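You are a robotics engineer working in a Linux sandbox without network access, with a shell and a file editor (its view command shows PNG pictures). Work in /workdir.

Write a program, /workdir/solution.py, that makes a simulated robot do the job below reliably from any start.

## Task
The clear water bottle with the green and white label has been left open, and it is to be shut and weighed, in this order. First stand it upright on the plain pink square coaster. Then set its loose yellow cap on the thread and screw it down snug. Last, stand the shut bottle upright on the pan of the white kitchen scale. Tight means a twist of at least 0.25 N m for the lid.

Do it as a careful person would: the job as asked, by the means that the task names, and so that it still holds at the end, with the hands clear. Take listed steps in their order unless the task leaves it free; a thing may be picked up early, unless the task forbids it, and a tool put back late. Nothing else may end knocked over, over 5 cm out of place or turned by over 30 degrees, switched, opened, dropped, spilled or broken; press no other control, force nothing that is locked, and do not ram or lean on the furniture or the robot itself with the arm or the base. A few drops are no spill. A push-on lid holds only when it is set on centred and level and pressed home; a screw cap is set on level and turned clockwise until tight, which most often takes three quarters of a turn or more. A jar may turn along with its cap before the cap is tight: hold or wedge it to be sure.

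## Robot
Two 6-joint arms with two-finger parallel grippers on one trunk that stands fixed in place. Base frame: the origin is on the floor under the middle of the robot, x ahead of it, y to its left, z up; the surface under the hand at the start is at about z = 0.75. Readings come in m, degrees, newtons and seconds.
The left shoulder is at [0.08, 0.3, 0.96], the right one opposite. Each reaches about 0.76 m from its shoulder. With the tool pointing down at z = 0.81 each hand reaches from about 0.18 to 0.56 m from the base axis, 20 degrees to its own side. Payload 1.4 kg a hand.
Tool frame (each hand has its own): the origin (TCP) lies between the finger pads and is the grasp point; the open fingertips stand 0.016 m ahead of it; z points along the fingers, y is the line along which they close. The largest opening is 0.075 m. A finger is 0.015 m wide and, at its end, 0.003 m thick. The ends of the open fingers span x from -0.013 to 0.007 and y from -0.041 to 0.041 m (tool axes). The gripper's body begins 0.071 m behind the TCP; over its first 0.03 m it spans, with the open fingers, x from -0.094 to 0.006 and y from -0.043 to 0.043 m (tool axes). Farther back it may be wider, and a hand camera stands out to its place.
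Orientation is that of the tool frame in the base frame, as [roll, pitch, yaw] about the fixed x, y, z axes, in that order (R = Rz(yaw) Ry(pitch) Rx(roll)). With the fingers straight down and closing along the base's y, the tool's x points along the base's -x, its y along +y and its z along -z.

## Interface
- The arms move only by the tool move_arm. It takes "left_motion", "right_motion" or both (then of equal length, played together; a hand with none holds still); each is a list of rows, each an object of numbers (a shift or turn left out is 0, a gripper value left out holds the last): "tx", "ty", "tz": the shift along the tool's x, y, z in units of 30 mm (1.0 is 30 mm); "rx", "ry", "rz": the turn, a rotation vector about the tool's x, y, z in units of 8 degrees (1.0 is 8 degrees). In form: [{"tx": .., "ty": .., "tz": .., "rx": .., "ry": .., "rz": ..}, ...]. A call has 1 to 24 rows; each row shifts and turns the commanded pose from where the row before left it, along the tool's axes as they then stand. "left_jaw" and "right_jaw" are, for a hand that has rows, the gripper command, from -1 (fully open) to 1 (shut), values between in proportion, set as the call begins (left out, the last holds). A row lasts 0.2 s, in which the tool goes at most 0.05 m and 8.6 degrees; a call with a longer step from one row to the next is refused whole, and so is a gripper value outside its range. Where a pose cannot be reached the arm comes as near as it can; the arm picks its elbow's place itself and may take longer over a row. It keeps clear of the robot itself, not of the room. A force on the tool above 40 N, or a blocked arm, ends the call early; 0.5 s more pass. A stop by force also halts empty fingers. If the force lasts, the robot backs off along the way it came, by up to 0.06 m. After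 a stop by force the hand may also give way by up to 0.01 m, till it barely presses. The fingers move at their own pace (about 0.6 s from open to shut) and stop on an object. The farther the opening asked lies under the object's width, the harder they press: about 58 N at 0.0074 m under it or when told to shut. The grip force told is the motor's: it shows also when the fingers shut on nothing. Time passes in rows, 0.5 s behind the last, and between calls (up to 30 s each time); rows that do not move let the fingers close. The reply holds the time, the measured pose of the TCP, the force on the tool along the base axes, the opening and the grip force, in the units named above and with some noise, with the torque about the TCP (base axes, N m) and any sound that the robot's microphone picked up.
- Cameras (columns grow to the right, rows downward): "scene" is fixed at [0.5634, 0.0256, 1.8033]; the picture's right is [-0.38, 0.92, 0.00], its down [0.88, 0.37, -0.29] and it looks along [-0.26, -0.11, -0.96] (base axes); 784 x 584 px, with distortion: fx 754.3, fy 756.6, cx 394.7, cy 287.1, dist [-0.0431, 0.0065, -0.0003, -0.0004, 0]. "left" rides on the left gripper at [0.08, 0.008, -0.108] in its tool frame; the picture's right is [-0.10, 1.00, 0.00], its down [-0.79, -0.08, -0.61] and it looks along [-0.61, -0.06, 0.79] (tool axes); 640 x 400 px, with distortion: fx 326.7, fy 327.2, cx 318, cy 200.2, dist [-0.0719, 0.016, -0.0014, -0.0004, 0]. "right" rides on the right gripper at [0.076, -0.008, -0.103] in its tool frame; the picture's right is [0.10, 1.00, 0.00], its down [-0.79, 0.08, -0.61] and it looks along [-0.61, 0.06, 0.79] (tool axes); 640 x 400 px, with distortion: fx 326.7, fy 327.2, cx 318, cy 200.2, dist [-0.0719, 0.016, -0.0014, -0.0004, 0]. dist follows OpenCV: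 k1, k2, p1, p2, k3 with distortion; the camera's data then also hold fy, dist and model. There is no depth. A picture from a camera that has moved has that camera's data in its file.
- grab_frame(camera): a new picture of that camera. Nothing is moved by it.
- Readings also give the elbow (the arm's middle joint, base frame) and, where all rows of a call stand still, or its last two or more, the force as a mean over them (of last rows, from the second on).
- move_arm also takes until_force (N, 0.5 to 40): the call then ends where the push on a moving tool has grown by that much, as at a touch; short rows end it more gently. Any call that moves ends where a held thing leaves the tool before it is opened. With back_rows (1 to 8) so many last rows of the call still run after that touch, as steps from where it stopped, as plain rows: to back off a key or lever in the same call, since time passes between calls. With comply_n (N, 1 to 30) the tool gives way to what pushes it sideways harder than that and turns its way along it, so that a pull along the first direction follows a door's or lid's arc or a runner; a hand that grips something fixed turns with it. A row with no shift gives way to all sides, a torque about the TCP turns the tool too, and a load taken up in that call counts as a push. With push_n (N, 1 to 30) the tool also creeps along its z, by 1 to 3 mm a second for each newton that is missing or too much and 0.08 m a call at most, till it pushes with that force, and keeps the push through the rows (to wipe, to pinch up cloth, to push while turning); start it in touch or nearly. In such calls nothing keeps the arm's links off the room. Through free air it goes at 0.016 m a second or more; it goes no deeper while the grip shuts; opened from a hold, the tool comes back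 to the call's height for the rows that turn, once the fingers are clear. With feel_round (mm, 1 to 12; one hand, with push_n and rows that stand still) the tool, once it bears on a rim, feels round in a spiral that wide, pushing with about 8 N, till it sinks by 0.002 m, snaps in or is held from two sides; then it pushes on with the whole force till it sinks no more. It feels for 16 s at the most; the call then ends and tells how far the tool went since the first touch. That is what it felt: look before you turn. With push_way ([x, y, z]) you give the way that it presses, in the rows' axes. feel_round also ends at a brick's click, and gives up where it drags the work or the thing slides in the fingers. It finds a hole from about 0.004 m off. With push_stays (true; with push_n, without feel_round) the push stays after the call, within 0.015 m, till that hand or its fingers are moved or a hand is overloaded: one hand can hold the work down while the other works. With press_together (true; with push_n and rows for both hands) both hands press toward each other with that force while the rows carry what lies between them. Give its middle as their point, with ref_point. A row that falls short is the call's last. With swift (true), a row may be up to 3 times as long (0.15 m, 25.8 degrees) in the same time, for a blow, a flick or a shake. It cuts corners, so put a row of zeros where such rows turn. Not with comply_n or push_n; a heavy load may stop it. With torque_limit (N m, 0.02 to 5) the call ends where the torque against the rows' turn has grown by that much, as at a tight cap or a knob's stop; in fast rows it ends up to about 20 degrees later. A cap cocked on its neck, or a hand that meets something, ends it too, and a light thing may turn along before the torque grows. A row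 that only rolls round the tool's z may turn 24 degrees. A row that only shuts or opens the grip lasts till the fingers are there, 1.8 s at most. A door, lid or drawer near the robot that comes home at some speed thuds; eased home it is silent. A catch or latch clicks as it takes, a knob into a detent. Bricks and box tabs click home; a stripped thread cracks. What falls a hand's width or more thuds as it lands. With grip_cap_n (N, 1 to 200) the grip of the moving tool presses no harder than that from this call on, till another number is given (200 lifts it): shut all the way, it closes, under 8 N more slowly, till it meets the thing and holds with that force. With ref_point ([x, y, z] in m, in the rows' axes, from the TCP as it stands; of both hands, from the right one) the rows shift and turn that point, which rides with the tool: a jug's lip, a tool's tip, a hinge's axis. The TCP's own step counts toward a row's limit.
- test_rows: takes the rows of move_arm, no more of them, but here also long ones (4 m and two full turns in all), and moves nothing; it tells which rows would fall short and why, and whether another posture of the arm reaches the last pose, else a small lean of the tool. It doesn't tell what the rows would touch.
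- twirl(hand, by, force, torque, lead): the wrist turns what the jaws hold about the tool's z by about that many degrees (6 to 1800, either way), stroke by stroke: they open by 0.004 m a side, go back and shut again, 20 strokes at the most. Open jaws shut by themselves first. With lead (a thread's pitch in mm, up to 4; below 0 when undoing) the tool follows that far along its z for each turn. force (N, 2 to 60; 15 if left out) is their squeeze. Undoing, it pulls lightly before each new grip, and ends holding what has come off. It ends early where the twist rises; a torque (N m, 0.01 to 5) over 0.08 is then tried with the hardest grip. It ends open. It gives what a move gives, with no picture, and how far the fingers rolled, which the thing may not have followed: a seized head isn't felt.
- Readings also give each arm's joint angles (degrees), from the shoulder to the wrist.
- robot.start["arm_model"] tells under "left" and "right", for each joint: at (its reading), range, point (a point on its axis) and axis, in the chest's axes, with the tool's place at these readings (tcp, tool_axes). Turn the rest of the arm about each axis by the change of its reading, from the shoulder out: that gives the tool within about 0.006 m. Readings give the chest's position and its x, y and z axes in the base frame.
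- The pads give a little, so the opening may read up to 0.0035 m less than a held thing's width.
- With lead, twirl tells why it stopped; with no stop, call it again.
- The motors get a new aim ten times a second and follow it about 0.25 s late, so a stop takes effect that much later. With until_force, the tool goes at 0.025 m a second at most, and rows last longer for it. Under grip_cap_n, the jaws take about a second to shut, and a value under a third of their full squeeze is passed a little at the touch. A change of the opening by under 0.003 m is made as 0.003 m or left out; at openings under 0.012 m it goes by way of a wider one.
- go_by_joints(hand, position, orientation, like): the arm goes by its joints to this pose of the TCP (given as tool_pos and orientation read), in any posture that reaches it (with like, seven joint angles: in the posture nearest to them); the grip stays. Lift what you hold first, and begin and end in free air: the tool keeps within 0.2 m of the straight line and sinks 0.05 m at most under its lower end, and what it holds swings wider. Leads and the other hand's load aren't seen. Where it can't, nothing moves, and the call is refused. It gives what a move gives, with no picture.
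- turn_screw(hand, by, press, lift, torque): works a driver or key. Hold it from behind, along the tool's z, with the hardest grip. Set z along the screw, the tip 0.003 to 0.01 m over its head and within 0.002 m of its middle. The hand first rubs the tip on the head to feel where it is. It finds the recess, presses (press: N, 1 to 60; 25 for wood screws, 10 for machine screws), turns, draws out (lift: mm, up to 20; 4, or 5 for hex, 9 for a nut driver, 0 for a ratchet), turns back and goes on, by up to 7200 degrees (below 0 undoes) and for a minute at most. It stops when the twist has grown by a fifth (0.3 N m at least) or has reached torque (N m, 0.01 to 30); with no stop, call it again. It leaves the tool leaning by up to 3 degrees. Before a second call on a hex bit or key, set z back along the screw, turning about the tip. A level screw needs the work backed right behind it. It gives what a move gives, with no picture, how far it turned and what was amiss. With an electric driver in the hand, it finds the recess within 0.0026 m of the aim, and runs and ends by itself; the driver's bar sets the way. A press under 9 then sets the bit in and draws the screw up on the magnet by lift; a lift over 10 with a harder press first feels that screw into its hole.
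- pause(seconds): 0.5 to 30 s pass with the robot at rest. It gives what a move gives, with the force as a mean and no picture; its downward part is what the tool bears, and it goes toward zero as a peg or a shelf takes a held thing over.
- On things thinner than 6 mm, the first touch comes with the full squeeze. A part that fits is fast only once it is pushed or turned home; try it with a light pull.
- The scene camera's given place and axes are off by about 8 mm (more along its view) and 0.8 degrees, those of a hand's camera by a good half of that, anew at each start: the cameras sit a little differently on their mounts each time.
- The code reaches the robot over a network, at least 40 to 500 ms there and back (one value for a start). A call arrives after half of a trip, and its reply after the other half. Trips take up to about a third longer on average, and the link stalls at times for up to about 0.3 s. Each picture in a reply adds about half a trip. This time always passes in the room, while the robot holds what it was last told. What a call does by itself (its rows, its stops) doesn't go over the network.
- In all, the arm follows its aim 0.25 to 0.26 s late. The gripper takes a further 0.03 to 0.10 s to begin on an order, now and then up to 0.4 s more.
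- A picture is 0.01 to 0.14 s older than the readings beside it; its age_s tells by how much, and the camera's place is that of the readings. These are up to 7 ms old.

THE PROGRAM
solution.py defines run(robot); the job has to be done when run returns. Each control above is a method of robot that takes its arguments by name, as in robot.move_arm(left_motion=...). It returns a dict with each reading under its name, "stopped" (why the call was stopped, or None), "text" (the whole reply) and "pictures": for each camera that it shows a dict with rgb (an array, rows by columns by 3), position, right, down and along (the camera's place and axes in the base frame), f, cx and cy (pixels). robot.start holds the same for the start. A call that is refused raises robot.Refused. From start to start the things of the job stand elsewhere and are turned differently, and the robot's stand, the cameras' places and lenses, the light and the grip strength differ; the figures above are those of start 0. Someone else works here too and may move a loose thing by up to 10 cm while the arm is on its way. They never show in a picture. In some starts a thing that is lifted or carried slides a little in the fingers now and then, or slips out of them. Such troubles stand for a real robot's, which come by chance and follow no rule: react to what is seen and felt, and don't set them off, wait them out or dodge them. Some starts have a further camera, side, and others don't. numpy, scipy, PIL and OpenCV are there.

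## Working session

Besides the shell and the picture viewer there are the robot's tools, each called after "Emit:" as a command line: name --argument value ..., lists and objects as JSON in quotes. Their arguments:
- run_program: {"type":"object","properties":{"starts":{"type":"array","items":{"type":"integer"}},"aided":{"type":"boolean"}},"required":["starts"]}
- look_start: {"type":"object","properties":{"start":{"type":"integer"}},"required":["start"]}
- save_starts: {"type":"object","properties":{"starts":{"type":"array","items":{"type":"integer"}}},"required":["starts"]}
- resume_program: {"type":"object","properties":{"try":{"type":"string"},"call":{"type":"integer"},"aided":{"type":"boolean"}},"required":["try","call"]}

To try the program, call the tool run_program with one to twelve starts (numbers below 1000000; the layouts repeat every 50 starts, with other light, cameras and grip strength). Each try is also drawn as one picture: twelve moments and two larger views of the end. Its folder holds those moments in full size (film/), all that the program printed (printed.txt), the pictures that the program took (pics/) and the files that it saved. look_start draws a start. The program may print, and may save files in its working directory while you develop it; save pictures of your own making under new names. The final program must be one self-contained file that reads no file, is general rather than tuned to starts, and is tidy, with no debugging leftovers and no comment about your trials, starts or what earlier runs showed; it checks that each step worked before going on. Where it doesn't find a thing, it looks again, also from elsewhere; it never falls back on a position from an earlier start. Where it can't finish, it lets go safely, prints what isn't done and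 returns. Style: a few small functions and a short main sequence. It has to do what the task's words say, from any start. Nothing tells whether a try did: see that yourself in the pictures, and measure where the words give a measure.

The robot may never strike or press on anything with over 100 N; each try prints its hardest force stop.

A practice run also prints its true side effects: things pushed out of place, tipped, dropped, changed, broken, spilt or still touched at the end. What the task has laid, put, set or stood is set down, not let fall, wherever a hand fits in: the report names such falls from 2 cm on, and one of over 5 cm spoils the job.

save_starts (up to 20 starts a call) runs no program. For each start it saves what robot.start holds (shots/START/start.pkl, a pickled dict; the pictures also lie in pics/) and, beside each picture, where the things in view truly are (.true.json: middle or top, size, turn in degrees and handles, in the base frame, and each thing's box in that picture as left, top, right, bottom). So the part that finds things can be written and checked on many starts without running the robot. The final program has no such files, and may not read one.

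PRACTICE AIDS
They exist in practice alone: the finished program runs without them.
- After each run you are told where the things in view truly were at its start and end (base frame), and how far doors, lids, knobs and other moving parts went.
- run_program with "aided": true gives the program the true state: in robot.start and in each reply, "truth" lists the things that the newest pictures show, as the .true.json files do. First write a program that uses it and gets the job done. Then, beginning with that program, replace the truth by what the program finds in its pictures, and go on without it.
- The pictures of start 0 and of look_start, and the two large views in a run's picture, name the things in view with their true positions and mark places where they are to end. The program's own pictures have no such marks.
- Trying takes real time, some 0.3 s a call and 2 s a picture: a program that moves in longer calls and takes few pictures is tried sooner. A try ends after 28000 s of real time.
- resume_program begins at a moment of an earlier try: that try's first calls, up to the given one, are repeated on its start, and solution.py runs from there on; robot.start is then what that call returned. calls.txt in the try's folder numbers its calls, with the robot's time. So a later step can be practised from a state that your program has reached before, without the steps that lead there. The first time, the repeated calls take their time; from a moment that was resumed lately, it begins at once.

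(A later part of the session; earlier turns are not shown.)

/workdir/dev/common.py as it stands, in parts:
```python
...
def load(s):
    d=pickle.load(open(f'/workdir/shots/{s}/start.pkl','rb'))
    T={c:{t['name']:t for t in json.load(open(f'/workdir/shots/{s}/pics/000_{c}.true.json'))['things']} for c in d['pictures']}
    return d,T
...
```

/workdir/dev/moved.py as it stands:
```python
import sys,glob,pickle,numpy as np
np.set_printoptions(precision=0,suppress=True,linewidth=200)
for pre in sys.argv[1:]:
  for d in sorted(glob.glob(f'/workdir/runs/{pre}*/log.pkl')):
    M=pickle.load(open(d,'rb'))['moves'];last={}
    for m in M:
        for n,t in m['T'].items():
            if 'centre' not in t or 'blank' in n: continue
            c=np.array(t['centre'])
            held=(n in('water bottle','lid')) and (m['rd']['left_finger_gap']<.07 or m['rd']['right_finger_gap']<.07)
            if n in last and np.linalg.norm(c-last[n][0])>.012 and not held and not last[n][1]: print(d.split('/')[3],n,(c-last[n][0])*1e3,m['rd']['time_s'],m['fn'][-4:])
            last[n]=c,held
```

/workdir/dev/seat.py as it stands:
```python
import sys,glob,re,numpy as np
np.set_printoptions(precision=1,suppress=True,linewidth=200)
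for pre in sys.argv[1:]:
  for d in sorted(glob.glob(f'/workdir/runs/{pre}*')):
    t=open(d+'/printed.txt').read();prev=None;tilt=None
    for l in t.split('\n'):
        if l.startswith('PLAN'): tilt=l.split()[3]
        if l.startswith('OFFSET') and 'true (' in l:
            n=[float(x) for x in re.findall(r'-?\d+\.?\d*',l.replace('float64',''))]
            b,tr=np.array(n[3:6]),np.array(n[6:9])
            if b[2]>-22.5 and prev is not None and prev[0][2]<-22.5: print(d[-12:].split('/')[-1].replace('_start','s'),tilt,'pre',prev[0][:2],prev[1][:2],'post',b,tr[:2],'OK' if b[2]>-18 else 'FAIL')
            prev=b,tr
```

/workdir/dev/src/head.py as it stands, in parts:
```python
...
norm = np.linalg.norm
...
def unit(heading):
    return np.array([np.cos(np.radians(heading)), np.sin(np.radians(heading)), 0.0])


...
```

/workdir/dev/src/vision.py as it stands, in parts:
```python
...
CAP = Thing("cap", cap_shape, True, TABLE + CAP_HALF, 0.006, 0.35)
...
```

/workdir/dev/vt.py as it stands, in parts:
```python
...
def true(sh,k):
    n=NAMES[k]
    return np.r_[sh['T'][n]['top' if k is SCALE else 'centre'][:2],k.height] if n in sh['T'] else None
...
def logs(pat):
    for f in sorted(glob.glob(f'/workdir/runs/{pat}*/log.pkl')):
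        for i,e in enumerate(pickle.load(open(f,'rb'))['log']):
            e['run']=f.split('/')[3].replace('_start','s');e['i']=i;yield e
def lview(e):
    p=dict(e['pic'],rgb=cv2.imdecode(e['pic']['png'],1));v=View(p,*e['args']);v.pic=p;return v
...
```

```bash
cd /workdir; python3 dev/rep.py 035 | grep -v -E 'offsets|PLAN' | cut -c1-150 | grep -v -E 'MISS \[-?[0-9]{2,3}\.[0-9]? -?[0-9]{2,3}' ; python3 dev/seat.py 035 | grep -c OK; python3 dev/seat.py 035 | grep -c FAIL; python3 dev/moved.py 035
```

```text
== 035_start38
  @11 Trouble: the right arm was stopped: stopped in row 6 (right hand): the held thing left the tool; the commanded pose is now the measured one
  @33 MISS [1.4 -1.8] [-1. 0.]
  @43 NOTE slip -2.0 30.5
  @102 MISS [4.7 -4.4] [2. -4.]
  tz 9 13 10 16 12 16 9 9 8 7 9 10 13 13 13 9 12 15 11 9 7 13 26 43 56
  max tilt 2 lid 5 time 373.6
  low bottle:mouth=4 face_b:bottl=29 follow:coast=28 bottle:cap=4
== 035_start39
  @4 MISS [-3.9 117.7] [-5. 117.]
  @23 MISS [2.4 -3.5] [2. -4.]
  @33 NOTE slip -0.7 30.4
  @87 MISS [4.6 -2.] [5. -4.]
  tz 11 12 14 10 10 11 12 17 13 9 13 11 11 1 9 11 16 13 13 14 14 -3 28 44 53
  max tilt 2 lid 4 time 296.4
  low bottle:mouth=3 face_b:bottl=35 bottle:cap=2
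== 035_start52
  @25 MISS [-3.7 0.7] [-2. 1.]
  @35 NOTE slip -4.6 30.9
  @91 MISS [-1.1 -5.] [-1. -3.]
  tz 11 8 11 3 13 11 11 9 3 7 3 8 7 10 6 12 11 13 8 8 10 6 9 7 23 30 56
  max tilt 3 lid 18 time 357.6
  low bottle:mouth=4 face_b:bottl=38 follow:coast=27 bottle:cap=5 follow:scale=39
== 035_start56
  @26 MISS [-1. 4.6] [-2. 8.]
  @36 NOTE slip -4.9 30.4
  @94 MISS [13.3 -3.3] [19. -3.]
  tz 12 11 8 14 14 11 7 11 6 11 7 11 10 12 17 9 13 11 11 14 14 13 5 9 25 38 48
  max tilt 2 lid 5 time 308.4
  low bottle:mouth=5 face_b:bottl=35 follow:coast=19 bottle:cap=11 follow:scale=17
== 035_start63
  @11 Trouble: the right arm was stopped: stopped in row 5 (right hand): the held thing left the tool; the commanded pose is now the measured one
  @33 MISS [6. -1.4] [4. -1.]
  @43 NOTE slip 0.9 30.5
  @99 MISS [14. -8.8] [15. -9.]
  tz 14 10 7 13 11 10 10 5 7 12 5 15 13 7 10 12 8 6 7 10 11 11 10 6 20 41 48
  max tilt 2 lid 4 time 339.0
  low bottle:mouth=4 face_b:bottl=34 grasp_:label=37 follow:coast=34 bottle:cap=7 follow:scale=34
== 035_start72
  @26 MISS [-3. 1.2] [-5. 0.]
  @36 NOTE slip -4.5 30.4
  @102 MISS [5.1 -0.6] [2. -1.]
  tz 13 7 8 4 16 8 11 9 11 11 10 9 11 10 9 10 10 9 14 11 8 11 12 13 24 42 53
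  max tilt 1 lid 5 time 329.8
  low bottle:mouth=2 follow:coast=28 bottle:cap=4 follow:scale=25
== 035_start75
  @23 MISS [-2.9 -0.3] [-3. 1.]
  @32 NOTE slip -4.1 30.8
  @94 MISS [2.4 -4.] [1. -3.]
  tz 1 8 13 12 13 9 9 13 11 6 9 9 14 12 14 8 9 11 11 14 15 13 27 47
  max tilt 2 lid 2 time 316.5
  low bottle:mouth=3 face_b:bottl=42 follow:coast=32 bottle:cap=4 follow:scale=21
== 035_start77
  @30 MISS [0.6 -0.4] [-1. -1.]
  @40 NOTE slip -4.3 30.5
  @118 MISS [-0.9 8.8] [-3. 12.]
  tz 14 6 10 16 12 8 15 7 15 10 16 10 12 11 14 13 15 12 10 6 16 15 26 42 58
  max tilt 2 lid 5 time 333.9
  low bottle:mouth=3 follow:coast=8 bottle:cap=4
== 035_start78
  @11 Trouble: the right arm was stopped: stopped in row 6 (right hand): the held thing left the tool; the commanded pose is now the measured one
  @33 MISS [-0.8 0.2] [0. 0.]
  @43 NOTE slip -0.0 30.5
  @101 MISS [0. -2.5] [0. -4.]
  tz 13 16 19 14 11 12 5 13 11 13 13 15 12 5 18 13 11 12 14 13 10 12 15 15 29 45 52
  max tilt 2 lid 13 time 448.5
  low bottle:mouth=4 face_b:bottl=37 follow:coast=35 bottle:cap=5
== 035_start82
  @23 MISS [-0.2 1.7] [0. 5.]
  @33 NOTE slip -1.9 30.7
  @95 MISS [-0.6 -3.9] [-1. -1.]
  tz 3 10 3 12 12 19 11 13 17 11 10 14 10 14 14 13 16 11 12 10 11 15 13 14 16 33 53
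  max tilt 1 lid 15 time 425.1
  low bottle:mouth=4 grasp_:label=40 follow:coast=42 bottle:cap=10
10
2
```

```bash
cd /workdir; cat > /tmp/t.py <<'EOF'
import sys,glob,pickle,numpy as np
for d in sorted(glob.glob('/workdir/runs/035*/log.pkl')):
    M=pickle.load(open(d,'rb'))['moves'];idx=[i for i,m in enumerate(M) if m['fn'][-2]=='swing' and m['rd']['left_finger_gap']<.04]
    rel=lambda m:(m['T']['lid']['yaw']-m['T']['water bottle']['yaw'])
    e=rel(M[idx[-1]]);w=lambda a:int((a-e+180)%360-180)
    print(d.split('/')[3][4:],[(int(M[i]['rd']['left_torque'][2]*100),w(rel(M[i]))) for i in idx[-6:]],'after',w(rel(M[idx[-1]+1])),w(rel(M[-1])), 'tilts',[(m['fn'][-3][:6],m['fn'][-2][:5],m['T']['lid']['tilt']) for m in M if (m['T'].get('lid',{}).get('tilt') or 0)>7][:4])
EOF
python3 /tmp/t.py
```

```text
start38 [(9, 47), (7, 37), (13, 26), (26, 16), (43, 6), (56, 0)] after 1 1 tilts []
start39 [(14, 46), (14, 36), (-3, 25), (28, 15), (44, 7), (53, 0)] after 0 0 tilts []
start52 [(6, 46), (9, 36), (7, 26), (23, 17), (30, 9), (56, 0)] after 0 0 tilts [('travel', 'move', 18)]
start56 [(13, 43), (5, 33), (9, 24), (25, 14), (38, 5), (48, 0)] after 1 1 tilts []
start63 [(11, 47), (10, 37), (6, 27), (20, 18), (41, 9), (48, 0)] after 0 0 tilts []
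start72 [(11, 45), (12, 35), (13, 25), (24, 15), (42, 7), (53, 0)] after 1 0 tilts []
start75 [(11, 53), (14, 42), (15, 31), (13, 20), (27, 10), (47, 0)] after 0 1 tilts []
start77 [(6, 52), (16, 42), (15, 30), (26, 20), (42, 10), (57, 0)] after 1 1 tilts []
start78 [(12, 46), (15, 36), (15, 26), (28, 17), (45, 7), (52, 0)] after 1 0 tilts [('travel', 'move', 13)]
start82 [(15, 47), (13, 37), (14, 27), (16, 18), (33, 9), (53, 0)] after 0 0 tilts [('travel', 'move', 15)]
```

```bash
cd /workdir; grep -l "left the tool" runs/*/printed.txt | wc -l; ls runs | wc -l; cat > /tmp/t.py <<'EOF'
import sys,glob,pickle,numpy as np
np.set_printoptions(precision=3,suppress=True)
for d in sorted(glob.glob('/workdir/runs/0[23]*/log.pkl')):
    try: M=pickle.load(open(d,'rb'))['moves']
    except Exception: continue
    for i,m in enumerate(M):
        if 'left the tool' in (m['rd'].get('stopped') or ''):
            g=max(j for j in range(i) if 'grip_cap_n' in M[j]['o'] and M[j]['side']==m['side']);s=m['side']
            n='lid' if s=='left' else 'water bottle';T=m['T'].get(n,{});T2=M[min(i+3,len(M)-1)]['T'].get(n,{})
            print(d.split('/')[3],s,m['fn'][-4:-2],'dt %.0f'%(m['rd']['time_s']-M[g]['rd']['time_s']),'moves',i-g,'rise',round(M[i-1]['rd'][s+'_tool_pos'][2]-M[g]['rd'][s+'_tool_pos'][2],3),'then',T2.get('centre'),T2.get('tilt'))
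EOF
python3 /tmp/t.py; grep -h -A0 "Trouble" runs/029*/printed.txt runs/03*/printed.txt | cut -c1-60 | sort | uniq -c
```

```text
14
108
021_start27 right ['stand_on', 'carry'] dt 3 moves 1 rise 0.0 then [0.311, 0.322, 0.857] 0
021_start4 right ['stand_on', 'carry'] dt 4 moves 1 rise 0.0 then [0.573, -0.053, 0.857] 1
022_start32 right ['stand_on', 'carry'] dt 3 moves 1 rise 0.0 then [0.607, -0.23, 0.857] 0
026_start4 left ['seat_cap', 'travel'] dt 5 moves 2 rise 0.027 then [0.476, 0.207, 0.783] 1
027_start37 right ['stand_on', 'carry'] dt 3 moves 1 rise 0.0 then [0.453, 0.098, 0.856] 0
027_start37 right ['stand_on', 'carry'] dt 4 moves 1 rise 0.0 then [0.329, 0.2, 0.858] 0
027_start9 right ['stand_on', 'carry'] dt 3 moves 1 rise 0.0 then [0.386, 0.176, 0.858] 0
030_start10 right ['stand_on', 'carry'] dt 3 moves 1 rise 0.0 then [0.533, -0.054, 0.857] 0
030_start10 right ['stand_on', 'carry'] dt 2 moves 1 rise 0.0 then [0.528, -0.047, 0.856] 0
030_start10 right ['stand_on', 'carry'] dt 3 moves 1 rise 0.0 then [0.527, -0.046, 0.856] 0
030_start16 right ['stand_on', 'carry'] dt 3 moves 1 rise 0.0 then [0.482, -0.029, 0.856] 0
030_start7 right ['stand_on', 'carry'] dt 3 moves 1 rise 0.0 then [0.419, 0.075, 0.858] 0
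031_start16 right ['run', 'work'] dt 3 moves 1 rise 0.0 then [0.485, -0.029, 0.856] 0
032_start10 right ['stand_on', 'carry'] dt 3 moves 1 rise 0.0 then [0.503, 0.1, 0.858] 0
032_start37 right ['stand_on', 'carry'] dt 5 moves 2 rise 0.027 then [0.445, 0.114, 0.858] 6
035_start38 right ['stand_on', 'carry'] dt 3 moves 1 rise 0.0 then [0.455, 0.007, 0.856] 0
035_start63 right ['stand_on', 'carry'] dt 3 moves 1 rise 0.0 then [0.465, -0.009, 0.857] 0
035_start78 right ['stand_on', 'carry'] dt 4 moves 1 rise 0.0 then [0.658, -0.078, 0.856] 0
     22 --
      2 Trouble: the bottle has been moved
      1 Trouble: the bottle is not where it was expected
      1 Trouble: the bottle's axis is not where it was expected
      4 Trouble: the cap does not go onto the neck
      3 Trouble: the cap has been moved
      1 Trouble: the cap in the hand is not where it was expected
      1 Trouble: the cap sits badly in the fingers
      1 Trouble: the right arm was stopped: stopped in row 5 (right 
      7 Trouble: the right arm was stopped: stopped in row 6 (right 
      1 Trouble: the right arm was stopped: stopped in row 7 (right 
      1 Trouble: the right arm was stopped: stopped in row 8 (right 
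```

```bash
cd /workdir; grep -n -B3 -A14 "left the tool" runs/026_start4/printed.txt | cut -c1-170 | head -40; grep -n -B2 -A8 -E "sits badly|cap in the hand is not" runs/029*/printed.txt runs/03*/printed.txt | cut -c6-170 | head -30
```

```text
41- 27 le pick_cap cap at the fingers 0.28 d[15.4 -6.2 -7.9] lean[ 2.9 -2.8] err[14.5 -2.9 -7.9] tilt 0
42-     l t104 lag [ 3.9 -0.9  2.6] [-0.2 -0.9  0.2] gap 28.6 tz -0.08 [('wat', 0.858, 0, 19.0), ('lid', 0.757, 0, -89.0)]
43-TEXT ['heard: thud, thud, thud']
44:Trouble: the left arm was stopped: stopped in row 8 (left hand): the held thing left the tool; the commanded pose is now the measured one
45-     l t111 lag [-0.3 -0.2  0.1] [-0.  0.  0.] gap 74.5 tz 0.01 [('wat', 0.858, 0, 19.0), ('lid', 0.783, 1, -89.0)]
46-     r t118 lag [-1.1  2.2 -1.3] [0.3 0.2 0.2] gap 75.0 tz -0.04 [('wat', 0.858, 0, 19.0), ('lid', 0.783, 1, -89.0)]
47- 28 sc check_cap mouth 0.49 d[0.2 0.3 0. ] lean[0. 0.] err[-11.9  -7.5  -1.5] tilt 0
48- 29 sc follow coaster 0.49 d[-1.2 -2.1  0. ] lean[0. 0.] err[-16.3  -9.1   1. ] tilt 0
49- 30 sc bottle_from_above mouth 0.50 d[6.  3.1 0. ] lean[0. 0.] err[-12.1  -7.8   0.5] tilt 0
50-MISS [-6.  -3.1] [-3. -4.]
51- 31 le shut_bottle bottle 0.50 d[13.6  7.4  0.6] lean[ 0.1 -0.1] err[ 1.5 -0.5  1.1] tilt 0
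52-PLAN 34.75565989817948 -15.377363009242227 45 50.0
53- 32 sc survey cap 0.22 d[-120.1 -290.4   -0. ] lean[0. 0.] err[ -96.1 -497.4  -26.6] tilt 1
54- 33 ri survey cap 0.42 d[115.1 242.4  -8.2] lean[-5.2 -1.6] err[139.1  35.4 -34.8] tilt 1
55- 34 ri survey cap 0.43 d[116.4 241.   -5.5] lean[-5.1 -2.7] err[140.4  34.  -32.1] tilt 1
56- 35 ri survey cap 0.43 d[149.3 294.  -39.7] lean[-0.7 -6.8] err[173.3  87.  -66.3] tilt 1
57- 36 le survey cap 0.31 d[171.2 238.5 -39.9] lean[6.9 6.9] err[195.2  31.5 -66.5] tilt 1
58- 37 le survey cap 0.27 d[122.7  72.8  23.6] lean[6.8 6.8] err[ 146.7 -134.2   -3. ] tilt 1
029_start18/printed.txt-61- 39 ri cap_to_ring bottle 0.52 d[-1.1 -2.2  1.6] lean[0.7 0.8] err[-5.   3.5  2.1] tilt 0
029_start18/printed.txt-62- 40 ri cap_to_ring cap in the hand 0.12 d[  1.7  18.  -10. ] lean[0. 0.] err[ -2.4  27.6 -16.4] tilt 0
029_start18/printed.txt:63:Trouble: the cap in the hand is not where it was expected
029_start18/printed.txt-64-     l t121 lag [-1.9  0.1 -2.6] [ 0.3  0.3 -0.1] gap 74.9 tz 0.03 [('wat', 0.858, 0, 165.0), ('lid', 0.756, 0, -90.0)]
029_start18/printed.txt-65-     r t128 lag [-2.3 -1.6 -4.2] [-0.5  0.1 -0. ] gap 74.9 tz -0.01 [('wat', 0.858, 0, 165.0), ('lid', 0.756, 0, -90.0)]
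029_start18/printed.txt-66- 41 sc follow coaster 0.58 d[ 1.2 -0.4  0. ] lean[0. 0.] err[ 2.6 -4.5  1. ] tilt 0
029_start18/printed.txt-67- 42 sc bottle_from_above mouth 0.41 d[-2.  -1.7  0. ] lean[0. 0.] err[ 3.3 -5.8  0.5] tilt 0
029_start18/printed.txt-68-MISS [2.  1.7] [4. 0.]
029_start18/printed.txt-69- 43 le shut_bottle bottle 0.50 d[-2.1  7.5 -1.9] lean[2.7 0. ] err[ 1.2  1.7 -1.4] tilt 0
029_start18/printed.txt-70-PLAN 48.89858055814601 -2.8789456465315624 30 60
029_start18/printed.txt-71- 44 sc survey cap 0.62 d[-67.3 199.6  -0. ] lean[0. 0.] err[ 1.7 -4.4  0.4] tilt 0

029_start4/printed.txt-47- 30 le cap_in_hand cap at the fingers 0.56 d[11.3 -3.9 -4.4] lean[ 2.9 -2.1] err[13.  -1.4 -6.6] tilt 0
029_start4/printed.txt-48-NOTE slip [11.7 -1.2 -3.6] 30.599999999999998
029_start4/printed.txt:49:Trouble: the cap sits badly in the fingers
029_start4/printed.txt-50-     l t118 lag [-2.6  0.8 -2.4] [-0.2  0.3 -0.1] gap 75.0 tz 0.0 [('wat', 0.858, 0, 20.0), ('lid', 0.756, 0, -90.0)]
029_start4/printed.txt-51-     r t126 lag [-2.2  2.5 -2.1] [0.2 0.4 0.4] gap 75.0 tz -0.03 [('wat', 0.858, 0, 20.0), ('lid', 0.756, 0, -90.0)]
029_start4/printed.txt-52- 31 sc follow coaster 0.47 d[0.2 0.3 0. ] lean[0. 0.] err[-14.9  -6.7   1. ] tilt 0
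029_start4/printed.txt-53- 32 sc bottle_from_above mouth 0.51 d[ 1.3 -1.2  0. ] lean[0. 0.] err[-11.8  -8.2   0.5] tilt 0
029_start4/printed.txt-54-MISS [-1.3  1.2] [2. 0.]
029_start4/printed.txt-55- 33 le shut_bottle bottle 0.52 d[14.8  6.8  0.1] lean[ 0.6 -0.2] err[ 3.  -1.4  0.6] tilt 0
029_start4/printed.txt-56-PLAN 34.67115834610303 -15.964527389855963 45 50.0
029_start4/printed.txt-57- 34 sc survey cap 0.62 d[-35.5 200.6  -0. ] lean[0. 0.] err[-13.5  -6.4   0.4] tilt 0
```

```bash
cd /workdir; cat > /tmp/t.py <<'EOF'
import sys,glob,pickle,numpy as np,json
np.set_printoptions(precision=0,suppress=True)
n=0
for d in sorted(glob.glob('/workdir/runs/0[23]*/log.pkl')):
    s=int(d.split('/')[3].split('start')[1])
    try: D=pickle.load(open(d,'rb'));M=D['moves']
    except Exception: continue
    T0={t['name']:t for t in json.load(open(f'/workdir/shots/{s%50}/pics/000_scene.true.json'))['things']};n+=1
    for name,side in(('water bottle','right'),('lid','left')):
        g=[m for m in M if 'grip_cap_n' in m['o'] and m['side']==side and m['rd'][side+'_finger_gap']<.07]
        if g and name in g[0]['T'] and name in T0:
            e=np.array(g[0]['T'][name]['centre'])-T0[name]['centre']
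            if np.linalg.norm(e)>.012: print(d.split('/')[3],name,e*1e3)
print(n)
EOF
python3 /tmp/t.py; cat runs/035_start38/calls.txt | head -5 | cut -c1-200
```

```text
74
1 0.2 s grab_frame
2 1.1 s grab_frame
3 2.9 s move_arm
4 5.2 s move_arm
5 7.5 s move_arm
```

```bash
cd /workdir/dev; cat > src/corrupt.py <<'EOF'


def _corrupt():
    G=globals();done=set();rng=np.random.default_rng()
    off=lambda lo=0,hi=360:rng.uniform(.06,.1)*unit(rng.uniform(lo,hi))
    fb,sv,gb,ft=find_bottle,survey,grasp_bottle,find_target
    def find_bottle1(job,target):
        STATE['job'],STATE['target']=job,target;b=fb(job,target)
        if ('b',target) not in done:
            done.add(('b',target));o=off();print('NOTE corrupt bottle',o*1e3);b=b+o;job.bottle=job.bottle+o
        return b
    def survey1(job,thing,*a):
        p=sv(job,thing,*a)
        if thing is CAP and CAP not in done:
            done.add(CAP);o=off(20,160);print('NOTE corrupt cap',o*1e3);p=p+o
        return p
    def grasp1(arm,bottle,rise):
        t=STATE['target']
        if t not in done:
            done.add(t);o=off();print('NOTE corrupt',t.name,o*1e3);STATE['job'].places[t]=STATE['job'].places[t]+o
        return gb(arm,bottle,rise)
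    G.update(find_bottle=find_bottle1,survey=survey1,grasp_bottle=grasp1)
_corrupt()
RETRIES=6
EOF
bash build.sh head.py vision.py motion.py task.py draw.py debug.py corrupt.py
```

```text
(no output)
```

Emit:
run_program --starts '[50,53,58,61,66]' --aided true

```text
start 50: the program ran to its end; ended at 343 s after 222 calls; force stops 0; side effects: none; picture: runs/036_start50/film.png
truly, at the start (base frame, m): water bottle middle [0.532, -0.047, 0.856], turned -176.0 degrees; pink pulp coaster middle [0.388, 0.084, 0.751], turned -73.0 degrees; kitchen scale pan top [0.448, -0.239, 0.768], turned -90.0 degrees; kitchen scale tare button middle [0.344, -0.294, 0.769], slid to -0.0 (shut 0.0, open 0.002); kitchen scale middle [0.43, -0.239, 0.759], turned -90.0 degrees; lid middle [0.43, 0.231, 0.756], turned -90.0 degrees; pink cards in an open sleeve middle [0.37, -0.45, 0.751], turned -90.0 degrees; sponge middle [0.6, 0.215, 0.766]; rough cream art board middle [0.605, 0.36, 0.751], turned -88.0 degrees; blue wave gift box lid middle [0.59, -0.49, 0.779], turned -88.0 degrees; blue wave gift box middle [0.59, -0.49, 0.77], turned -88.0 degrees; blank art board middle [0.61, 0.51, 0.751], turned -92.0 degrees; rinsing bowl middle [0.78, 0.23, 0.784], turned -90.0 degrees; dish of rice paste middle [0.78, 0.39, 0.761], turned -90.0 degrees; blank art board middle [0.61, 0.66, 0.751], turned -87.0 degrees
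truly, at the end (base frame, m): water bottle middle [0.443, -0.236, 0.874], turned -160.0 degrees; pink pulp coaster middle [0.388, 0.084, 0.751], turned -73.0 degrees; kitchen scale pan top [0.448, -0.239, 0.768], turned -90.0 degrees; pink cards in an open sleeve middle [0.37, -0.45, 0.751], turned -90.0 degrees; lid middle [0.443, -0.236, 0.978], turned 4.0 degrees; kitchen scale tare button middle [0.344, -0.294, 0.769], slid to -0.0 (shut 0.0, open 0.002); blue wave gift box lid middle [0.59, -0.49, 0.779], turned -88.0 degrees; kitchen scale middle [0.43, -0.239, 0.759], turned -90.0 degrees; blue wave gift box middle [0.59, -0.49, 0.77], turned -88.0 degrees; blank art board middle [0.61, 0.51, 0.751], turned -92.0 degrees
truly, parts that move: kitchen scale tare button slides from 0 (shut) to 2 (open) mm: -0 at the start, -0 to -0 on the way, -0 at the end; middle bench drawer slides from 0 (shut) to 360 (open) mm: 0 at the start, 0 to 0 on the way, 0 at the end; sealer arm turns from -28 (shut) to 0 (open) degrees: -28 at the start, -28 to -28 on the way, -28 at the end; sealer timer dial turns from -60 (shut) to 60 (open) degrees: -60 at the start, -60 to -60 on the way, -60 at the end
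0.2] gap 60.3 tz -0.03 [('wat', 0.875, 1, -160.0), ('lid', 0.978, 1, 4.0)]
     r t333 lag [-1.9 -0.1  2.4] [-0.3 -0.6  0.2] gap 75.1 tz -0.06 [('wat', 0.874, 0, -160.0), ('lid', 0.978, 0, 4.0)]
127 sc follow scale 0.73 d[-0.1  0.   0. ] lean[0. 0.] err[-3.3 -1.6  0. ] tilt None
128 sc bottle_from_above cap 0.68 d[-5.8  2.  -0. ] lean[0. 0.] err[-3.9 -2.6 -2. ] tilt 0
MISS [ 5.8 -2. ] [ 5. -3.]
                                                                                                                                                                                                                                                                                                                                                                                                                                                                                                                                                                                                                                                                                                                                                                                                                                                                                                                                                                                                                                                                                                                                                                                                                                                                                                                                                                                                                                                                                                                                                                                                                                                                                                                                                                                                                                                                                                                                                                                                                                                                                  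                                                                                                  .

start 53: the program ran to its end; ended at 359 s after 245 calls; force stops 0; side effects: none; picture: runs/036_start53/film.png
truly, at the start (base frame, m): water bottle middle [0.576, 0.016, 0.856], turned -63.0 degrees; pink pulp coaster middle [0.39, 0.151, 0.751], turned -106.0 degrees; kitchen scale pan top [0.498, -0.182, 0.768], turned -90.0 degrees; kitchen scale tare button middle [0.394, -0.237, 0.769], slid to -0.0 (shut 0.0, open 0.002); lid middle [0.48, 0.288, 0.756], turned -90.0 degrees; kitchen scale middle [0.48, -0.182, 0.759], turned -90.0 degrees; pink cards in an open sleeve middle [0.42, -0.55, 0.751], turned -90.0 degrees; middle bench drawer middle [0.528, 0.251, 0.63], slid to 0.0 (shut 0.0, open 0.36); rough cream art board middle [0.655, 0.26, 0.751], turned -88.0 degrees; right bench drawer middle [0.528, -0.364, 0.63], slid to 0.0 (shut 0.0, open 0.36); blank art board middle [0.66, 0.41, 0.751], turned -92.0 degrees; sponge middle [0.65, 0.115, 0.766]; blue wave gift box lid middle [0.64, -0.59, 0.779], turned -88.0 degrees; blank art board middle [0.66, 0.56, 0.751], turned -87.0 degrees; blue wave gift box middle [0.64, -0.59, 0.77], turned -88.0 degrees; dish of rice paste middle [0.83, 0.29, 0.761], turned -90.0 degrees
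truly, at the end (base frame, m): water bottle middle [0.47, -0.183, 0.874], turned -56.0 degrees; pink pulp coaster middle [0.39, 0.151, 0.751], turned -107.0 degrees; kitchen scale pan top [0.498, -0.182, 0.768], turned -90.0 degrees; pink cards in an open sleeve middle [0.42, -0.55, 0.751], turned -90.0 degrees; lid middle [0.47, -0.183, 0.978], turned -9.0 degrees; kitchen scale tare button middle [0.394, -0.237, 0.769], slid to -0.0 (shut 0.0, open 0.002)
truly, parts that move: kitchen scale tare button slides from 0 (shut) to 2 (open) mm: -0 at the start, -0 to -0 on the way, -0 at the end; middle bench drawer slides from 0 (shut) to 360 (open) mm: 0 at the start, 0 to 0 on the way, 0 at the end; right bench drawer slides from 0 (shut) to 360 (open) mm: 0 at the start, 0 to 0 on the way, 0 at the end
0.7 -0. ] gap 60.5 tz -0.01 [('wat', 0.883, 1, -56.0), ('lid', 0.987, 1, -9.0)]
     r t349 lag [-1.9 -1.  -0.5] [ 0.2  0.6 -0.6] gap 75.0 tz 0.0 [('wat', 0.875, 0, -56.0), ('lid', 0.978, 0, -9.0)]
125 sc follow scale 0.64 d[1.7 3.4 0. ] lean[0. 0.] err[5.9 6.4 0. ] tilt None
126 sc bottle_from_above cap 0.69 d[-25.2  -0.1  -0. ] lean[0. 0.] err[ 7.   3.9 -2. ] tilt 0
MISS [25.2  0.1] [28.  1.]
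                                                                                                                                                                                                                                                                                                                                                                                                                                                                                                                                                                                                                                                                                                                                                                                                                                                                                                                                                                                                                                                                                                                                                                                                                                                                                                                                                                                                                                                                                                                                                                                                                                                                                                                                                                                                                                                                                                                                                                                                                                                                                                                                                                                    .

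start 58: the program ran to its end; ended at 348 s after 202 calls; force stops 0; side effects: none; picture: runs/036_start58/film.png
truly, at the start (base frame, m): water bottle middle [0.487, 0.069, 0.856], turned 58.0 degrees; pink pulp coaster middle [0.472, 0.192, 0.751], turned 105.0 degrees; kitchen scale pan top [0.498, -0.143, 0.768], turned -90.0 degrees; lid middle [0.48, 0.327, 0.756], turned -90.0 degrees; kitchen scale tare button middle [0.394, -0.198, 0.769], slid to -0.0 (shut 0.0, open 0.002); kitchen scale middle [0.48, -0.143, 0.759], turned -90.0 degrees; pink cards in an open sleeve middle [0.42, -0.5, 0.751], turned -90.0 degrees; rough cream art board middle [0.655, 0.31, 0.751], turned -88.0 degrees; sponge middle [0.65, 0.165, 0.766]; blank art board middle [0.66, 0.46, 0.751], turned -92.0 degrees; blue wave gift box lid middle [0.64, -0.54, 0.779], turned -88.0 degrees; blue wave gift box middle [0.64, -0.54, 0.77], turned -88.0 degrees; blank art board middle [0.66, 0.61, 0.751], turned -87.0 degrees
truly, at the end (base frame, m): water bottle middle [0.498, -0.139, 0.874], turned 37.0 degrees; pink pulp coaster middle [0.472, 0.192, 0.751], turned 105.0 degrees; kitchen scale pan top [0.498, -0.143, 0.768], turned -90.0 degrees; pink cards in an open sleeve middle [0.42, -0.5, 0.751], turned -90.0 degrees; kitchen scale tare button middle [0.394, -0.198, 0.769], slid to -0.0 (shut 0.0, open 0.002); lid middle [0.498, -0.139, 0.978], turned -37.0 degrees
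truly, parts that move: kitchen scale tare button slides from 0 (shut) to 2 (open) mm: -0 at the start, -0 to -0 on the way, -0 at the end; middle bench drawer slides from 0 (shut) to 360 (open) mm: 0 at the start, 0 to 0 on the way, 0 at the end
0.2] gap 59.0 tz -0.03 [('wat', 0.875, 0, 37.0), ('lid', 0.979, 0, -37.0)]
     r t336 lag [-1.3 -0.1 -2.5] [-0.5  0.6  0.3] gap 75.0 tz -0.02 [('wat', 0.874, 0, 37.0), ('lid', 0.978, 0, -37.0)]
 98 sc follow scale 0.73 d[-0.1  0.2  0. ] lean[0. 0.] err[-0.4  9.1  0. ] tilt None
 99 sc bottle_from_above cap 0.67 d[-2.   1.6 -0. ] lean[0. 0.] err[-2.3  6.5 -2. ] tilt 0
MISS [ 2.  -1.6] [ 0. -4.]
                                                                                                                                                                                                                                                                                                                                                                                                                                                                                                                                                                                                                                                                                                                                                                                                                                                                                                                                                                                                                                                                                                                                                                                                                                                                                                                                                                                                                                                                                                                                                                                                                                                                                                                                                                                                                           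                                                                                                                                                                                                                                                                                                                                                         .

start 61: the program ran to its end; ended at 335 s after 215 calls; force stops 0; side effects: none; picture: runs/036_start61/film.png
truly, at the start (base frame, m): water bottle middle [0.582, -0.067, 0.856], turned 115.0 degrees; pink pulp coaster middle [0.355, 0.022, 0.751], turned -147.0 degrees; kitchen scale pan top [0.437, -0.25, 0.768], turned -90.0 degrees; kitchen scale tare button middle [0.333, -0.305, 0.769], slid to -0.0 (shut 0.0, open 0.002); kitchen scale middle [0.419, -0.25, 0.759], turned -90.0 degrees; lid middle [0.419, 0.22, 0.756], turned -90.0 degrees; pink cards in an open sleeve middle [0.42, -0.5, 0.751], turned -90.0 degrees; rough cream art board middle [0.655, 0.31, 0.751], turned -88.0 degrees; sponge middle [0.65, 0.165, 0.766]; blank art board middle [0.66, 0.46, 0.751], turned -92.0 degrees; blue wave gift box lid middle [0.64, -0.54, 0.779], turned -88.0 degrees; blue wave gift box middle [0.64, -0.54, 0.77], turned -88.0 degrees; blank art board middle [0.66, 0.61, 0.751], turned -87.0 degrees
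truly, at the end (base frame, m): water bottle middle [0.434, -0.249, 0.874], turned 137.0 degrees; pink pulp coaster middle [0.355, 0.022, 0.751], turned -146.0 degrees; kitchen scale pan top [0.437, -0.25, 0.768], turned -90.0 degrees; lid middle [0.434, -0.249, 0.978], turned -6.0 degrees; pink cards in an open sleeve middle [0.42, -0.5, 0.751], turned -90.0 degrees; kitchen scale tare button middle [0.333, -0.305, 0.769], slid to -0.0 (shut 0.0, open 0.002); kitchen scale middle [0.419, -0.25, 0.759], turned -90.0 degrees; blue wave gift box lid middle [0.64, -0.54, 0.779], turned -88.0 degrees
truly, parts that move: kitchen scale tare button slides from 0 (shut) to 2 (open) mm: -0 at the start, -0 to -0 on the way, -0 at the end; middle bench drawer slides from 0 (shut) to 360 (open) mm: 0 at the start, 0 to 0 on the way, 0 at the end
 -0.1] gap 59.7 tz 0.06 [('wat', 0.875, 1, 137.0), ('lid', 0.979, 1, -5.0)]
     r t324 lag [-1.8  0.4 -1.9] [-0.1  0.3 -0.3] gap 74.8 tz 0.01 [('wat', 0.874, 0, 137.0), ('lid', 0.978, 0, -6.0)]
 97 sc follow scale 0.70 d[-0.   0.1  0. ] lean[0. 0.] err[-1.1  1.8  0. ] tilt None
 98 sc bottle_from_above cap 0.67 d[-3.6  0.9 -0. ] lean[0. 0.] err[-1.7  1.6 -2. ] tilt 0
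MISS [ 3.6 -0.9] [ 3. -1.]
                                                                                                                                                                                                                                                                                                                                                                                                                                                                                                                                                                                                                                                                                                                                                                                                                                                                                                                                                                                                                                                                                                                                                                                                                                                                                                                                                                                                                                                                                                                                                                                                                                                                                                                                                                                                                                                                                                                                                                                                                                                                                                                                                                                    .

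start 66: the program ran to its end; ended at 352 s after 238 calls; force stops 0; side effects: none; picture: runs/036_start66/film.png
truly, at the start (base frame, m): water bottle middle [0.48, -0.028, 0.856], turned -74.0 degrees; pink pulp coaster middle [0.382, 0.178, 0.751], turned -161.0 degrees; kitchen scale pan top [0.463, -0.2, 0.768], turned -90.0 degrees; kitchen scale tare button middle [0.359, -0.255, 0.769], slid to -0.0 (shut 0.0, open 0.002); lid middle [0.445, 0.27, 0.756], turned -90.0 degrees; kitchen scale middle [0.445, -0.2, 0.759], turned -90.0 degrees; pink cards in an open sleeve middle [0.42, -0.45, 0.751], turned -90.0 degrees; right bench drawer middle [0.528, -0.264, 0.63], slid to 0.0 (shut 0.0, open 0.36); middle bench drawer middle [0.528, 0.351, 0.63], slid to 0.0 (shut 0.0, open 0.36); sponge middle [0.65, 0.215, 0.766]; rough cream art board middle [0.655, 0.36, 0.751], turned -88.0 degrees; blue wave gift box lid middle [0.64, -0.49, 0.779], turned -88.0 degrees; blue wave gift box middle [0.64, -0.49, 0.77], turned -88.0 degrees; blank art board middle [0.66, 0.51, 0.751], turned -92.0 degrees
truly, at the end (base frame, m): water bottle middle [0.452, -0.193, 0.874], turned -59.0 degrees; pink pulp coaster middle [0.382, 0.178, 0.751], turned -161.0 degrees; kitchen scale pan top [0.463, -0.2, 0.768], turned -90.0 degrees; pink cards in an open sleeve middle [0.42, -0.45, 0.751], turned -90.0 degrees; lid middle [0.452, -0.193, 0.978], turned -4.0 degrees; kitchen scale tare button middle [0.359, -0.255, 0.769], slid to -0.0 (shut 0.0, open 0.002)
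truly, parts that move: kitchen scale tare button slides from 0 (shut) to 2 (open) mm: -0 at the start, -0 to -0 on the way, -0 at the end; right bench drawer slides from 0 (shut) to 360 (open) mm: 0 at the start, 0 to 0 on the way, 0 at the end; middle bench drawer slides from 0 (shut) to 360 (open) mm: 0 at the start, 0 to 0 on the way, 0 at the end; sealer arm turns from -28 (shut) to 0 (open) degrees: -28 at the start, -28 to -28 on the way, -28 at the end; sealer timer dial turns from -60 (shut) to 60 (open) degrees: -60 at the start, -60 to -60 on the way, -60 at the end
1] gap 58.8 tz 0.01 [('wat', 0.879, 0, -59.0), ('lid', 0.982, 0, -3.0)]
     r t343 lag [-0.8  0.1 -0.5] [ 0.3  0.2 -0.2] gap 74.8 tz -0.01 [('wat', 0.874, 0, -59.0), ('lid', 0.978, 0, -4.0)]
149 sc follow scale 0.56 d[ 3.1 -0.1  0. ] lean[0. 0.] err[17.7  1.   0. ] tilt None
150 sc bottle_from_above cap 0.66 d[-10.4   4.5  -0. ] lean[0. 0.] err[15.2 -1.4 -2. ] tilt 0
MISS [10.4 -4.5] [11. -7.]
                                                                                                                                                                                                                                                                                                                                                                                                                                                                                                                                                                                                                                                                                                                                                                                                                                                                                                                                                                                                                                                                                                                                                                                                                                                                                                                                                                                                                                                                          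                                                                                                                                                                                                                                                                                                                                                                                                                                                                                                                                                                                                                                                                                                          .
```

```bash
cd /workdir; python3 dev/rep.py 036 | grep -v -E 'offsets|PLAN|tz |low |slip' | cut -c1-130; grep -E "WAY|follow|corrupt|MISS" runs/036_start53/printed.txt | cut -c1-110 | tail -22
```

```text
== 036_start50
  @4 NOTE corrupt bottle [85. 36.2 0.]
  @4 MISS [-228.2 95.9] [-144. 131.]
  @6 NOTE corrupt coaster [-17.8 -58.3 0.]
  @24 MISS [-0.5 0.9] [0. 1.]
  @26 NOTE corrupt cap [-23.4 72.2 0.]
  @102 TEXT ["left hand out of reach, approached as far as the arm can: row 1 (row 1: the arm can't take that pose from this postu
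  @106 NOTE corrupt bottle [52.7 -67.6 0.]
  @106 MISS [4.5 -255.8] [60. -323.]
  @108 NOTE corrupt scale [80. -23.9 0.]
  @128 MISS [5.8 -2.] [5. -3.]
  max tilt 2 lid 5 time 341.0
== 036_start53
  @4 NOTE corrupt bottle [-85.9 20.9 0.]
  @4 MISS [-101.5 114.3] [-186. 135.]
  @7 NOTE corrupt coaster [-61.6 39.7 0.]
  @29 MISS [-1.8 -2.6] [-2. -4.]
  @31 NOTE corrupt cap [-64.6 47.1 0.]
  @76 NOTE corrupt bottle [-79.6 -55.8 0.]
  @76 MISS [183.3 -286.2] [106. -339.]
  @78 NOTE corrupt scale [80.8 39. 0.]
  @108 MISS [-89.4 -38.8] [-66. -42.]
  @126 MISS [25.2 0.1] [28. 1.]
  max tilt 2 lid 5 time 357.4
== 036_start58
  @4 NOTE corrupt bottle [-96.9 -9.9 0.]
  @4 MISS [81.3 134.1] [-15. 123.]
  @6 NOTE corrupt coaster [60.6 66.1 0.]
  @23 MISS [-1.3 -0.6] [-2. -3.]
  @25 NOTE corrupt cap [-26.2 54.4 0.]
  @74 NOTE corrupt bottle [-83.2 -18.6 0.]
  @74 MISS [113.4 -314.] [25. -338.]
  @76 NOTE corrupt scale [63.7 44.1 0.]
  @99 MISS [2. -1.6] [0. -4.]
  max tilt 1 lid 5 time 345.6
== 036_start61
  @4 NOTE corrupt bottle [-50.3 76.5 0.]
  @4 MISS [-176.8 14.7] [-227. 89.]
  @7 NOTE corrupt coaster [-9.6 -86.3 0.]
  @27 MISS [1.4 0.] [1. 1.]
  @29 NOTE corrupt cap [44.4 74.2 0.]
  @75 NOTE corrupt bottle [-38.1 -91. 0.]
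  @75 MISS [120.1 -187.2] [84. -275.]
  @78 NOTE corrupt scale [19. 61.4 0.]
  @98 MISS [3.6 -0.9] [3. -1.]
  max tilt 1 lid 5 time 332.6
== 036_start66
  @4 NOTE corrupt bottle [18.8 -97.2 0.]
  @4 MISS [-112.3 303.9] [-98. 206.]
  @7 NOTE corrupt coaster [-73. -8.3 0.]
  @24 MISS [-6. 2.9] [-12. 2.]
  @26 NOTE corrupt cap [-87.9 39.4 0.]
  @115 NOTE corrupt bottle [54.8 37.5 0.]
  @115 MISS [14. -416.9] [69. -377.]
  @117 NOTE corrupt scale [91.9 8.6 0.]
  @150 MISS [10.4 -4.5] [11. -7.]
  max tilt 2 lid 5 time 351.0
 90 sc follow scale 0.36 d[-79.6 -51.3   0. ] lean[0. 0.] err[ 5.8 -6.9  0. ] tilt None
WAY [ 126.3 -212.4] shift [ 8.3 12.8] true [  53. -249.]
 93 sc follow scale 0.10 d[ 7.9 -2.8  0. ] lean[0. 0.] err[93.4 41.6  0. ] tilt None
 94 sc follow scale 0.37 d[-81.3 -35.5   0. ] lean[0. 0.] err[4.1 8.9 0. ] tilt None
WAY [  66.5 -117.1] shift [12.8 12.2] true [  -3. -157.]
 97 sc follow scale 0.12 d[-5.1 -0.3  0. ] lean[0. 0.] err[80.3 44.1  0. ] tilt None
 98 sc follow scale 0.42 d[-83.1 -35.9   0. ] lean[0. 0.] err[2.3 8.5 0. ] tilt None
WAY [  8.9 -20.4] shift [15.1 10.4] true [-59. -63.]
101 sc follow scale 0.13 d[-8.  -2.8  0. ] lean[0. 0.] err[77.4 41.6  0. ] tilt None
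102 sc follow scale 0.48 d[-81.1 -36.2   0. ] lean[0. 0.] err[4.3 8.2 0. ] tilt None
WAY [-2.2 -0.3] shift [15.8  9.3] true [-69. -43.]
104 sc follow scale 0.07 d[ 3.3 -4.3  0. ] lean[0. 0.] err[88.8 40.1  0. ] tilt None
105 sc follow scale 0.65 d[-81.2 -41.4   0. ] lean[0. 0.] err[4.2 3.1 0. ] tilt None
MISS [-89.4 -38.8] [-66. -42.]
117 sc follow scale 0.50 d[-1.3  4.4  0. ] lean[0. 0.] err[2.9 7.5 0. ] tilt None
WAY [-90.7 -38.1] shift [32.6  8.2] true [-65. -42.]
120 sc follow scale 0.56 d[0.3 1.3 0. ] lean[0. 0.] err[4.5 4.4 0. ] tilt None
WAY [5.8 2. ] shift [28.5  4.9] true [26. -2.]
123 sc follow scale 0.50 d[1.1 3.2 0. ] lean[0. 0.] err[5.4 6.3 0. ] tilt None
WAY [-1.1  1.9] shift [29.   2.7] true [20. -2.]
125 sc follow scale 0.64 d[1.7 3.4 0. ] lean[0. 0.] err[5.9 6.4 0. ] tilt None
MISS [25.2  0.1] [28.  1.]
```

```bash
cd /workdir; cat > /tmp/t.py <<'EOF'
import sys,glob,pickle,numpy as np
np.set_printoptions(precision=2,suppress=True,linewidth=200)
R={}
for d in sorted(glob.glob('/workdir/runs/03*/log.pkl')):
    for e in pickle.load(open(d,'rb'))['log']:
        if e['thing'] in('coaster','scale','cap') and e['fn'] in('follow','survey') and e['cam'] in('scene','side'):
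            t=e['T'].get({'coaster':'pink pulp coaster','scale':'kitchen scale pan','cap':'lid'}[e['thing']])
            if not t: continue
            err=np.linalg.norm((e['pose'][:3]-(t.get('centre') or t['top']))[:2])
            R.setdefault((e['thing'],e['fn'],e['cam'],'wide' if np.max(e['reach'])>.1 else 'near',err<.035),[]).append(e['score'])
for k in sorted(R): print(k,len(R[k]),np.percentile(R[k],[0,10,50,90,100]))
EOF
python3 /tmp/t.py; grep -E "^     r" runs/036_start53/printed.txt | tail -12 | cut -c1-140
```

```text
('cap', 'survey', 'scene', 'wide', np.False_) 2 [0.46 0.46 0.47 0.48 0.48]
('cap', 'survey', 'scene', 'wide', np.True_) 47 [0.44 0.53 0.65 0.69 0.71]
('cap', 'survey', 'side', 'wide', np.True_) 2 [0.5  0.52 0.58 0.64 0.66]
('coaster', 'follow', 'scene', 'near', np.False_) 5 [-0.01  0.01  0.03  0.1   0.11]
('coaster', 'follow', 'scene', 'near', np.True_) 205 [0.08 0.28 0.5  0.7  0.74]
('coaster', 'follow', 'scene', 'wide', np.False_) 10 [0.24 0.25 0.3  0.39 0.4 ]
('coaster', 'follow', 'scene', 'wide', np.True_) 8 [0.2  0.24 0.69 0.71 0.72]
('coaster', 'survey', 'scene', 'wide', np.True_) 46 [0.65 0.68 0.7  0.72 0.74]
('scale', 'follow', 'scene', 'near', np.False_) 16 [0.06 0.07 0.1  0.17 0.3 ]
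('scale', 'follow', 'scene', 'near', np.True_) 222 [0.   0.22 0.56 0.73 0.76]
('scale', 'follow', 'scene', 'wide', np.False_) 25 [0.18 0.2  0.23 0.32 0.36]
('scale', 'follow', 'scene', 'wide', np.True_) 21 [0.16 0.22 0.35 0.72 0.73]
('scale', 'survey', 'scene', 'wide', np.True_) 41 [0.65 0.68 0.72 0.74 0.75]
     r t280 lag [-0.3  0.4 -2.1] [-0.2  0.2  0.6] gap 60.1 tz 0.0 [('wat', 0.895, 1, -63.0), ('lid', 0.998, 1, -16.0)]
     r t287 lag [0.3 0.3 2.1] [-0.2 -0.2  0.3] gap 60.1 tz -0.05 [('wat', 0.901, 0, -76.0), ('lid', 1.005, 0, -29.0)]
     r t291 lag [1.3 1.1 1.5] [-0.2 -0.   0.2] gap 60.1 tz 0.01 [('wat', 0.9, 0, -78.0), ('lid', 1.004, 0, -31.0)]
     r t296 lag [-0.  -0.8  0.5] [-0.3  0.2  0.1] gap 60.1 tz -0.02 [('wat', 0.876, 1, -78.0), ('lid', 0.98, 1, -31.0)]
     r t298 lag [-1.3  0.3 -2.6] [-0.5  0.5  0.1] gap 75.0 tz -0.02 [('wat', 0.874, 0, -78.0), ('lid', 0.978, 0, -31.0)]
     r t327 lag [ 0.2  0.5 -0.1] [0.1 0.1 0.2] gap 60.5 tz -0.05 [('wat', 0.875, 0, -78.0), ('lid', 0.978, 0, -31.0)]
     r t330 lag [-0.   0.3 -1.7] [0.1 0.2 0.3] gap 60.5 tz 0.0 [('wat', 0.907, 1, -78.0), ('lid', 1.011, 1, -31.0)]
     r t337 lag [-1.   0.6 -2.8] [ 0.1  0.9 -0.5] gap 60.5 tz -0.07 [('wat', 0.905, 2, -56.0), ('lid', 1.008, 2, -9.0)]
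     r t338 lag [-1.4  0.4 -2.6] [ 0.1  0.8 -0.1] gap 60.5 tz -0.03 [('wat', 0.905, 2, -55.0), ('lid', 1.008, 2, -8.0)]
     r t341 lag [0.6 0.6 0.6] [ 0.2  0.3 -0. ] gap 60.5 tz 0.05 [('wat', 0.909, 1, -56.0), ('lid', 1.012, 1, -9.0)]
     r t345 lag [-1.9 -0.2 -2.2] [ 0.1  0.7 -0. ] gap 60.5 tz -0.01 [('wat', 0.883, 1, -56.0), ('lid', 0.987, 1, -9.0)]
     r t349 lag [-1.9 -1.  -0.5] [ 0.2  0.6 -0.6] gap 75.0 tz 0.0 [('wat', 0.875, 0, -56.0), ('lid', 0.978, 0, -9.0)]
```

```bash
cd /workdir; grep -E "survey cap" runs/03*/printed.txt | awk '{for(i=1;i<=NF;i++) if($i=="cap") s=$(i+1); if (s<0.56 || $0 !~ / sc /) print}' | sed 's/printed.txt://; s/runs.//; s/lean\[[^]]*\]//' | cut -c1-120
```

```text
030_start15/ 24 sc survey cap 0.55 d[-25.4 299.3  -0. ]  err[-5.4  6.3  0.4] tilt 0
030_start7/ 30 sc survey cap 0.53 d[-15.  239.5  -0. ]  err[5.  4.5 0.4] tilt 0
032_start7/ 30 sc survey cap 0.53 d[-14.9 239.5  -0. ]  err[5.1 4.5 0.4] tilt 0
032_start9/ 30 sc survey cap 0.54 d[-37.9 214.1  -0. ]  err[-17.9   3.1   0.4] tilt 0
033_start19/ 27 sc survey cap 0.46 d[131.8 143.1  -0. ]  err[ 151.8 -105.9    0.4] tilt 0
033_start19/ 28 si survey cap 0.50 d[-22.2 247.8  -0. ]  err[-2.2 -1.2  0.4] tilt 0
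034_start34/ 27 sc survey cap 0.48 d[150.9 235.6  -0. ]  err[ 91.9 -34.4   0.4] tilt 0
034_start34/ 28 si survey cap 0.66 d[ 53.8 266.7  -0. ]  err[-5.2 -3.3  0.4] tilt 0
034_start39/ 24 sc survey cap 0.44 d[ 42.2 382.8  -0. ]  err[12.2 10.8  0.4] tilt 0
034_start39/ 25 ri survey cap 0.59 d[ -5.1 414.4  -6.7]  err[-35.1  42.4  -6.3] tilt 0
034_start39/ 32 sc survey cap 0.44 d[ 42.3 383.1  -0. ]  err[12.3 11.1  0.4] tilt 0
034_start39/ 33 ri survey cap 0.57 d[-22.4 368.4  22.9]  err[-52.4  -3.6  23.3] tilt 0
034_start39/ 40 sc survey cap 0.44 d[ 42.1 383.1  -0. ]  err[12.1 11.1  0.4] tilt 0
034_start39/ 41 ri survey cap 0.57 d[  7.4 424.1  -8.6]  err[-22.6  52.1  -8.2] tilt 0
035_start39/ 25 sc survey cap 0.44 d[ 42.2 383.2  -0. ]  err[12.2 11.2  0.4] tilt 0
035_start39/ 26 ri survey cap 0.57 d[-13.5 391.4   9.9]  err[-43.5  19.4  10.3] tilt 0
```

```bash
cd /workdir; cat > /tmp/t.py <<'EOF'
import sys;sys.path.insert(0,'/workdir/dev')
from vt import *
ims=[]
for r,i in (('033_start19',27),('034_start34',27),('035_start39',25)):
    e=list(logs(r))[i];v=lview(e);p=v.pic;K=np.array([[p['f'],0,p['cx']],[0,p['fy'],p['cy']],[0,0,1]]);im=cv2.undistort(p['rgb'],K,np.array(p['dist'],float))[...,::-1].copy()
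    px=lambda x:(lambda y:tuple(int(a) for a in y[:2]/y[2]))(v.project@(np.array(x)-v.position))
    a,b=px(e['pose'][:3]),px(e['T']['lid']['centre']);cv2.circle(im,a,22,(0,0,255),1);cv2.circle(im,b,26,(0,255,0),1)
    c=np.clip(((np.array(a)+b)//2),[110,110],[784-110,584-110]);ims.append(cv2.resize(im[c[1]-110:c[1]+110,c[0]-110:c[0]+110],None,fx=2,fy=2))
cv2.imwrite('/tmp/m.png',np.hstack(ims))
EOF
python3 /tmp/t.py
```

```text
(no output)
```

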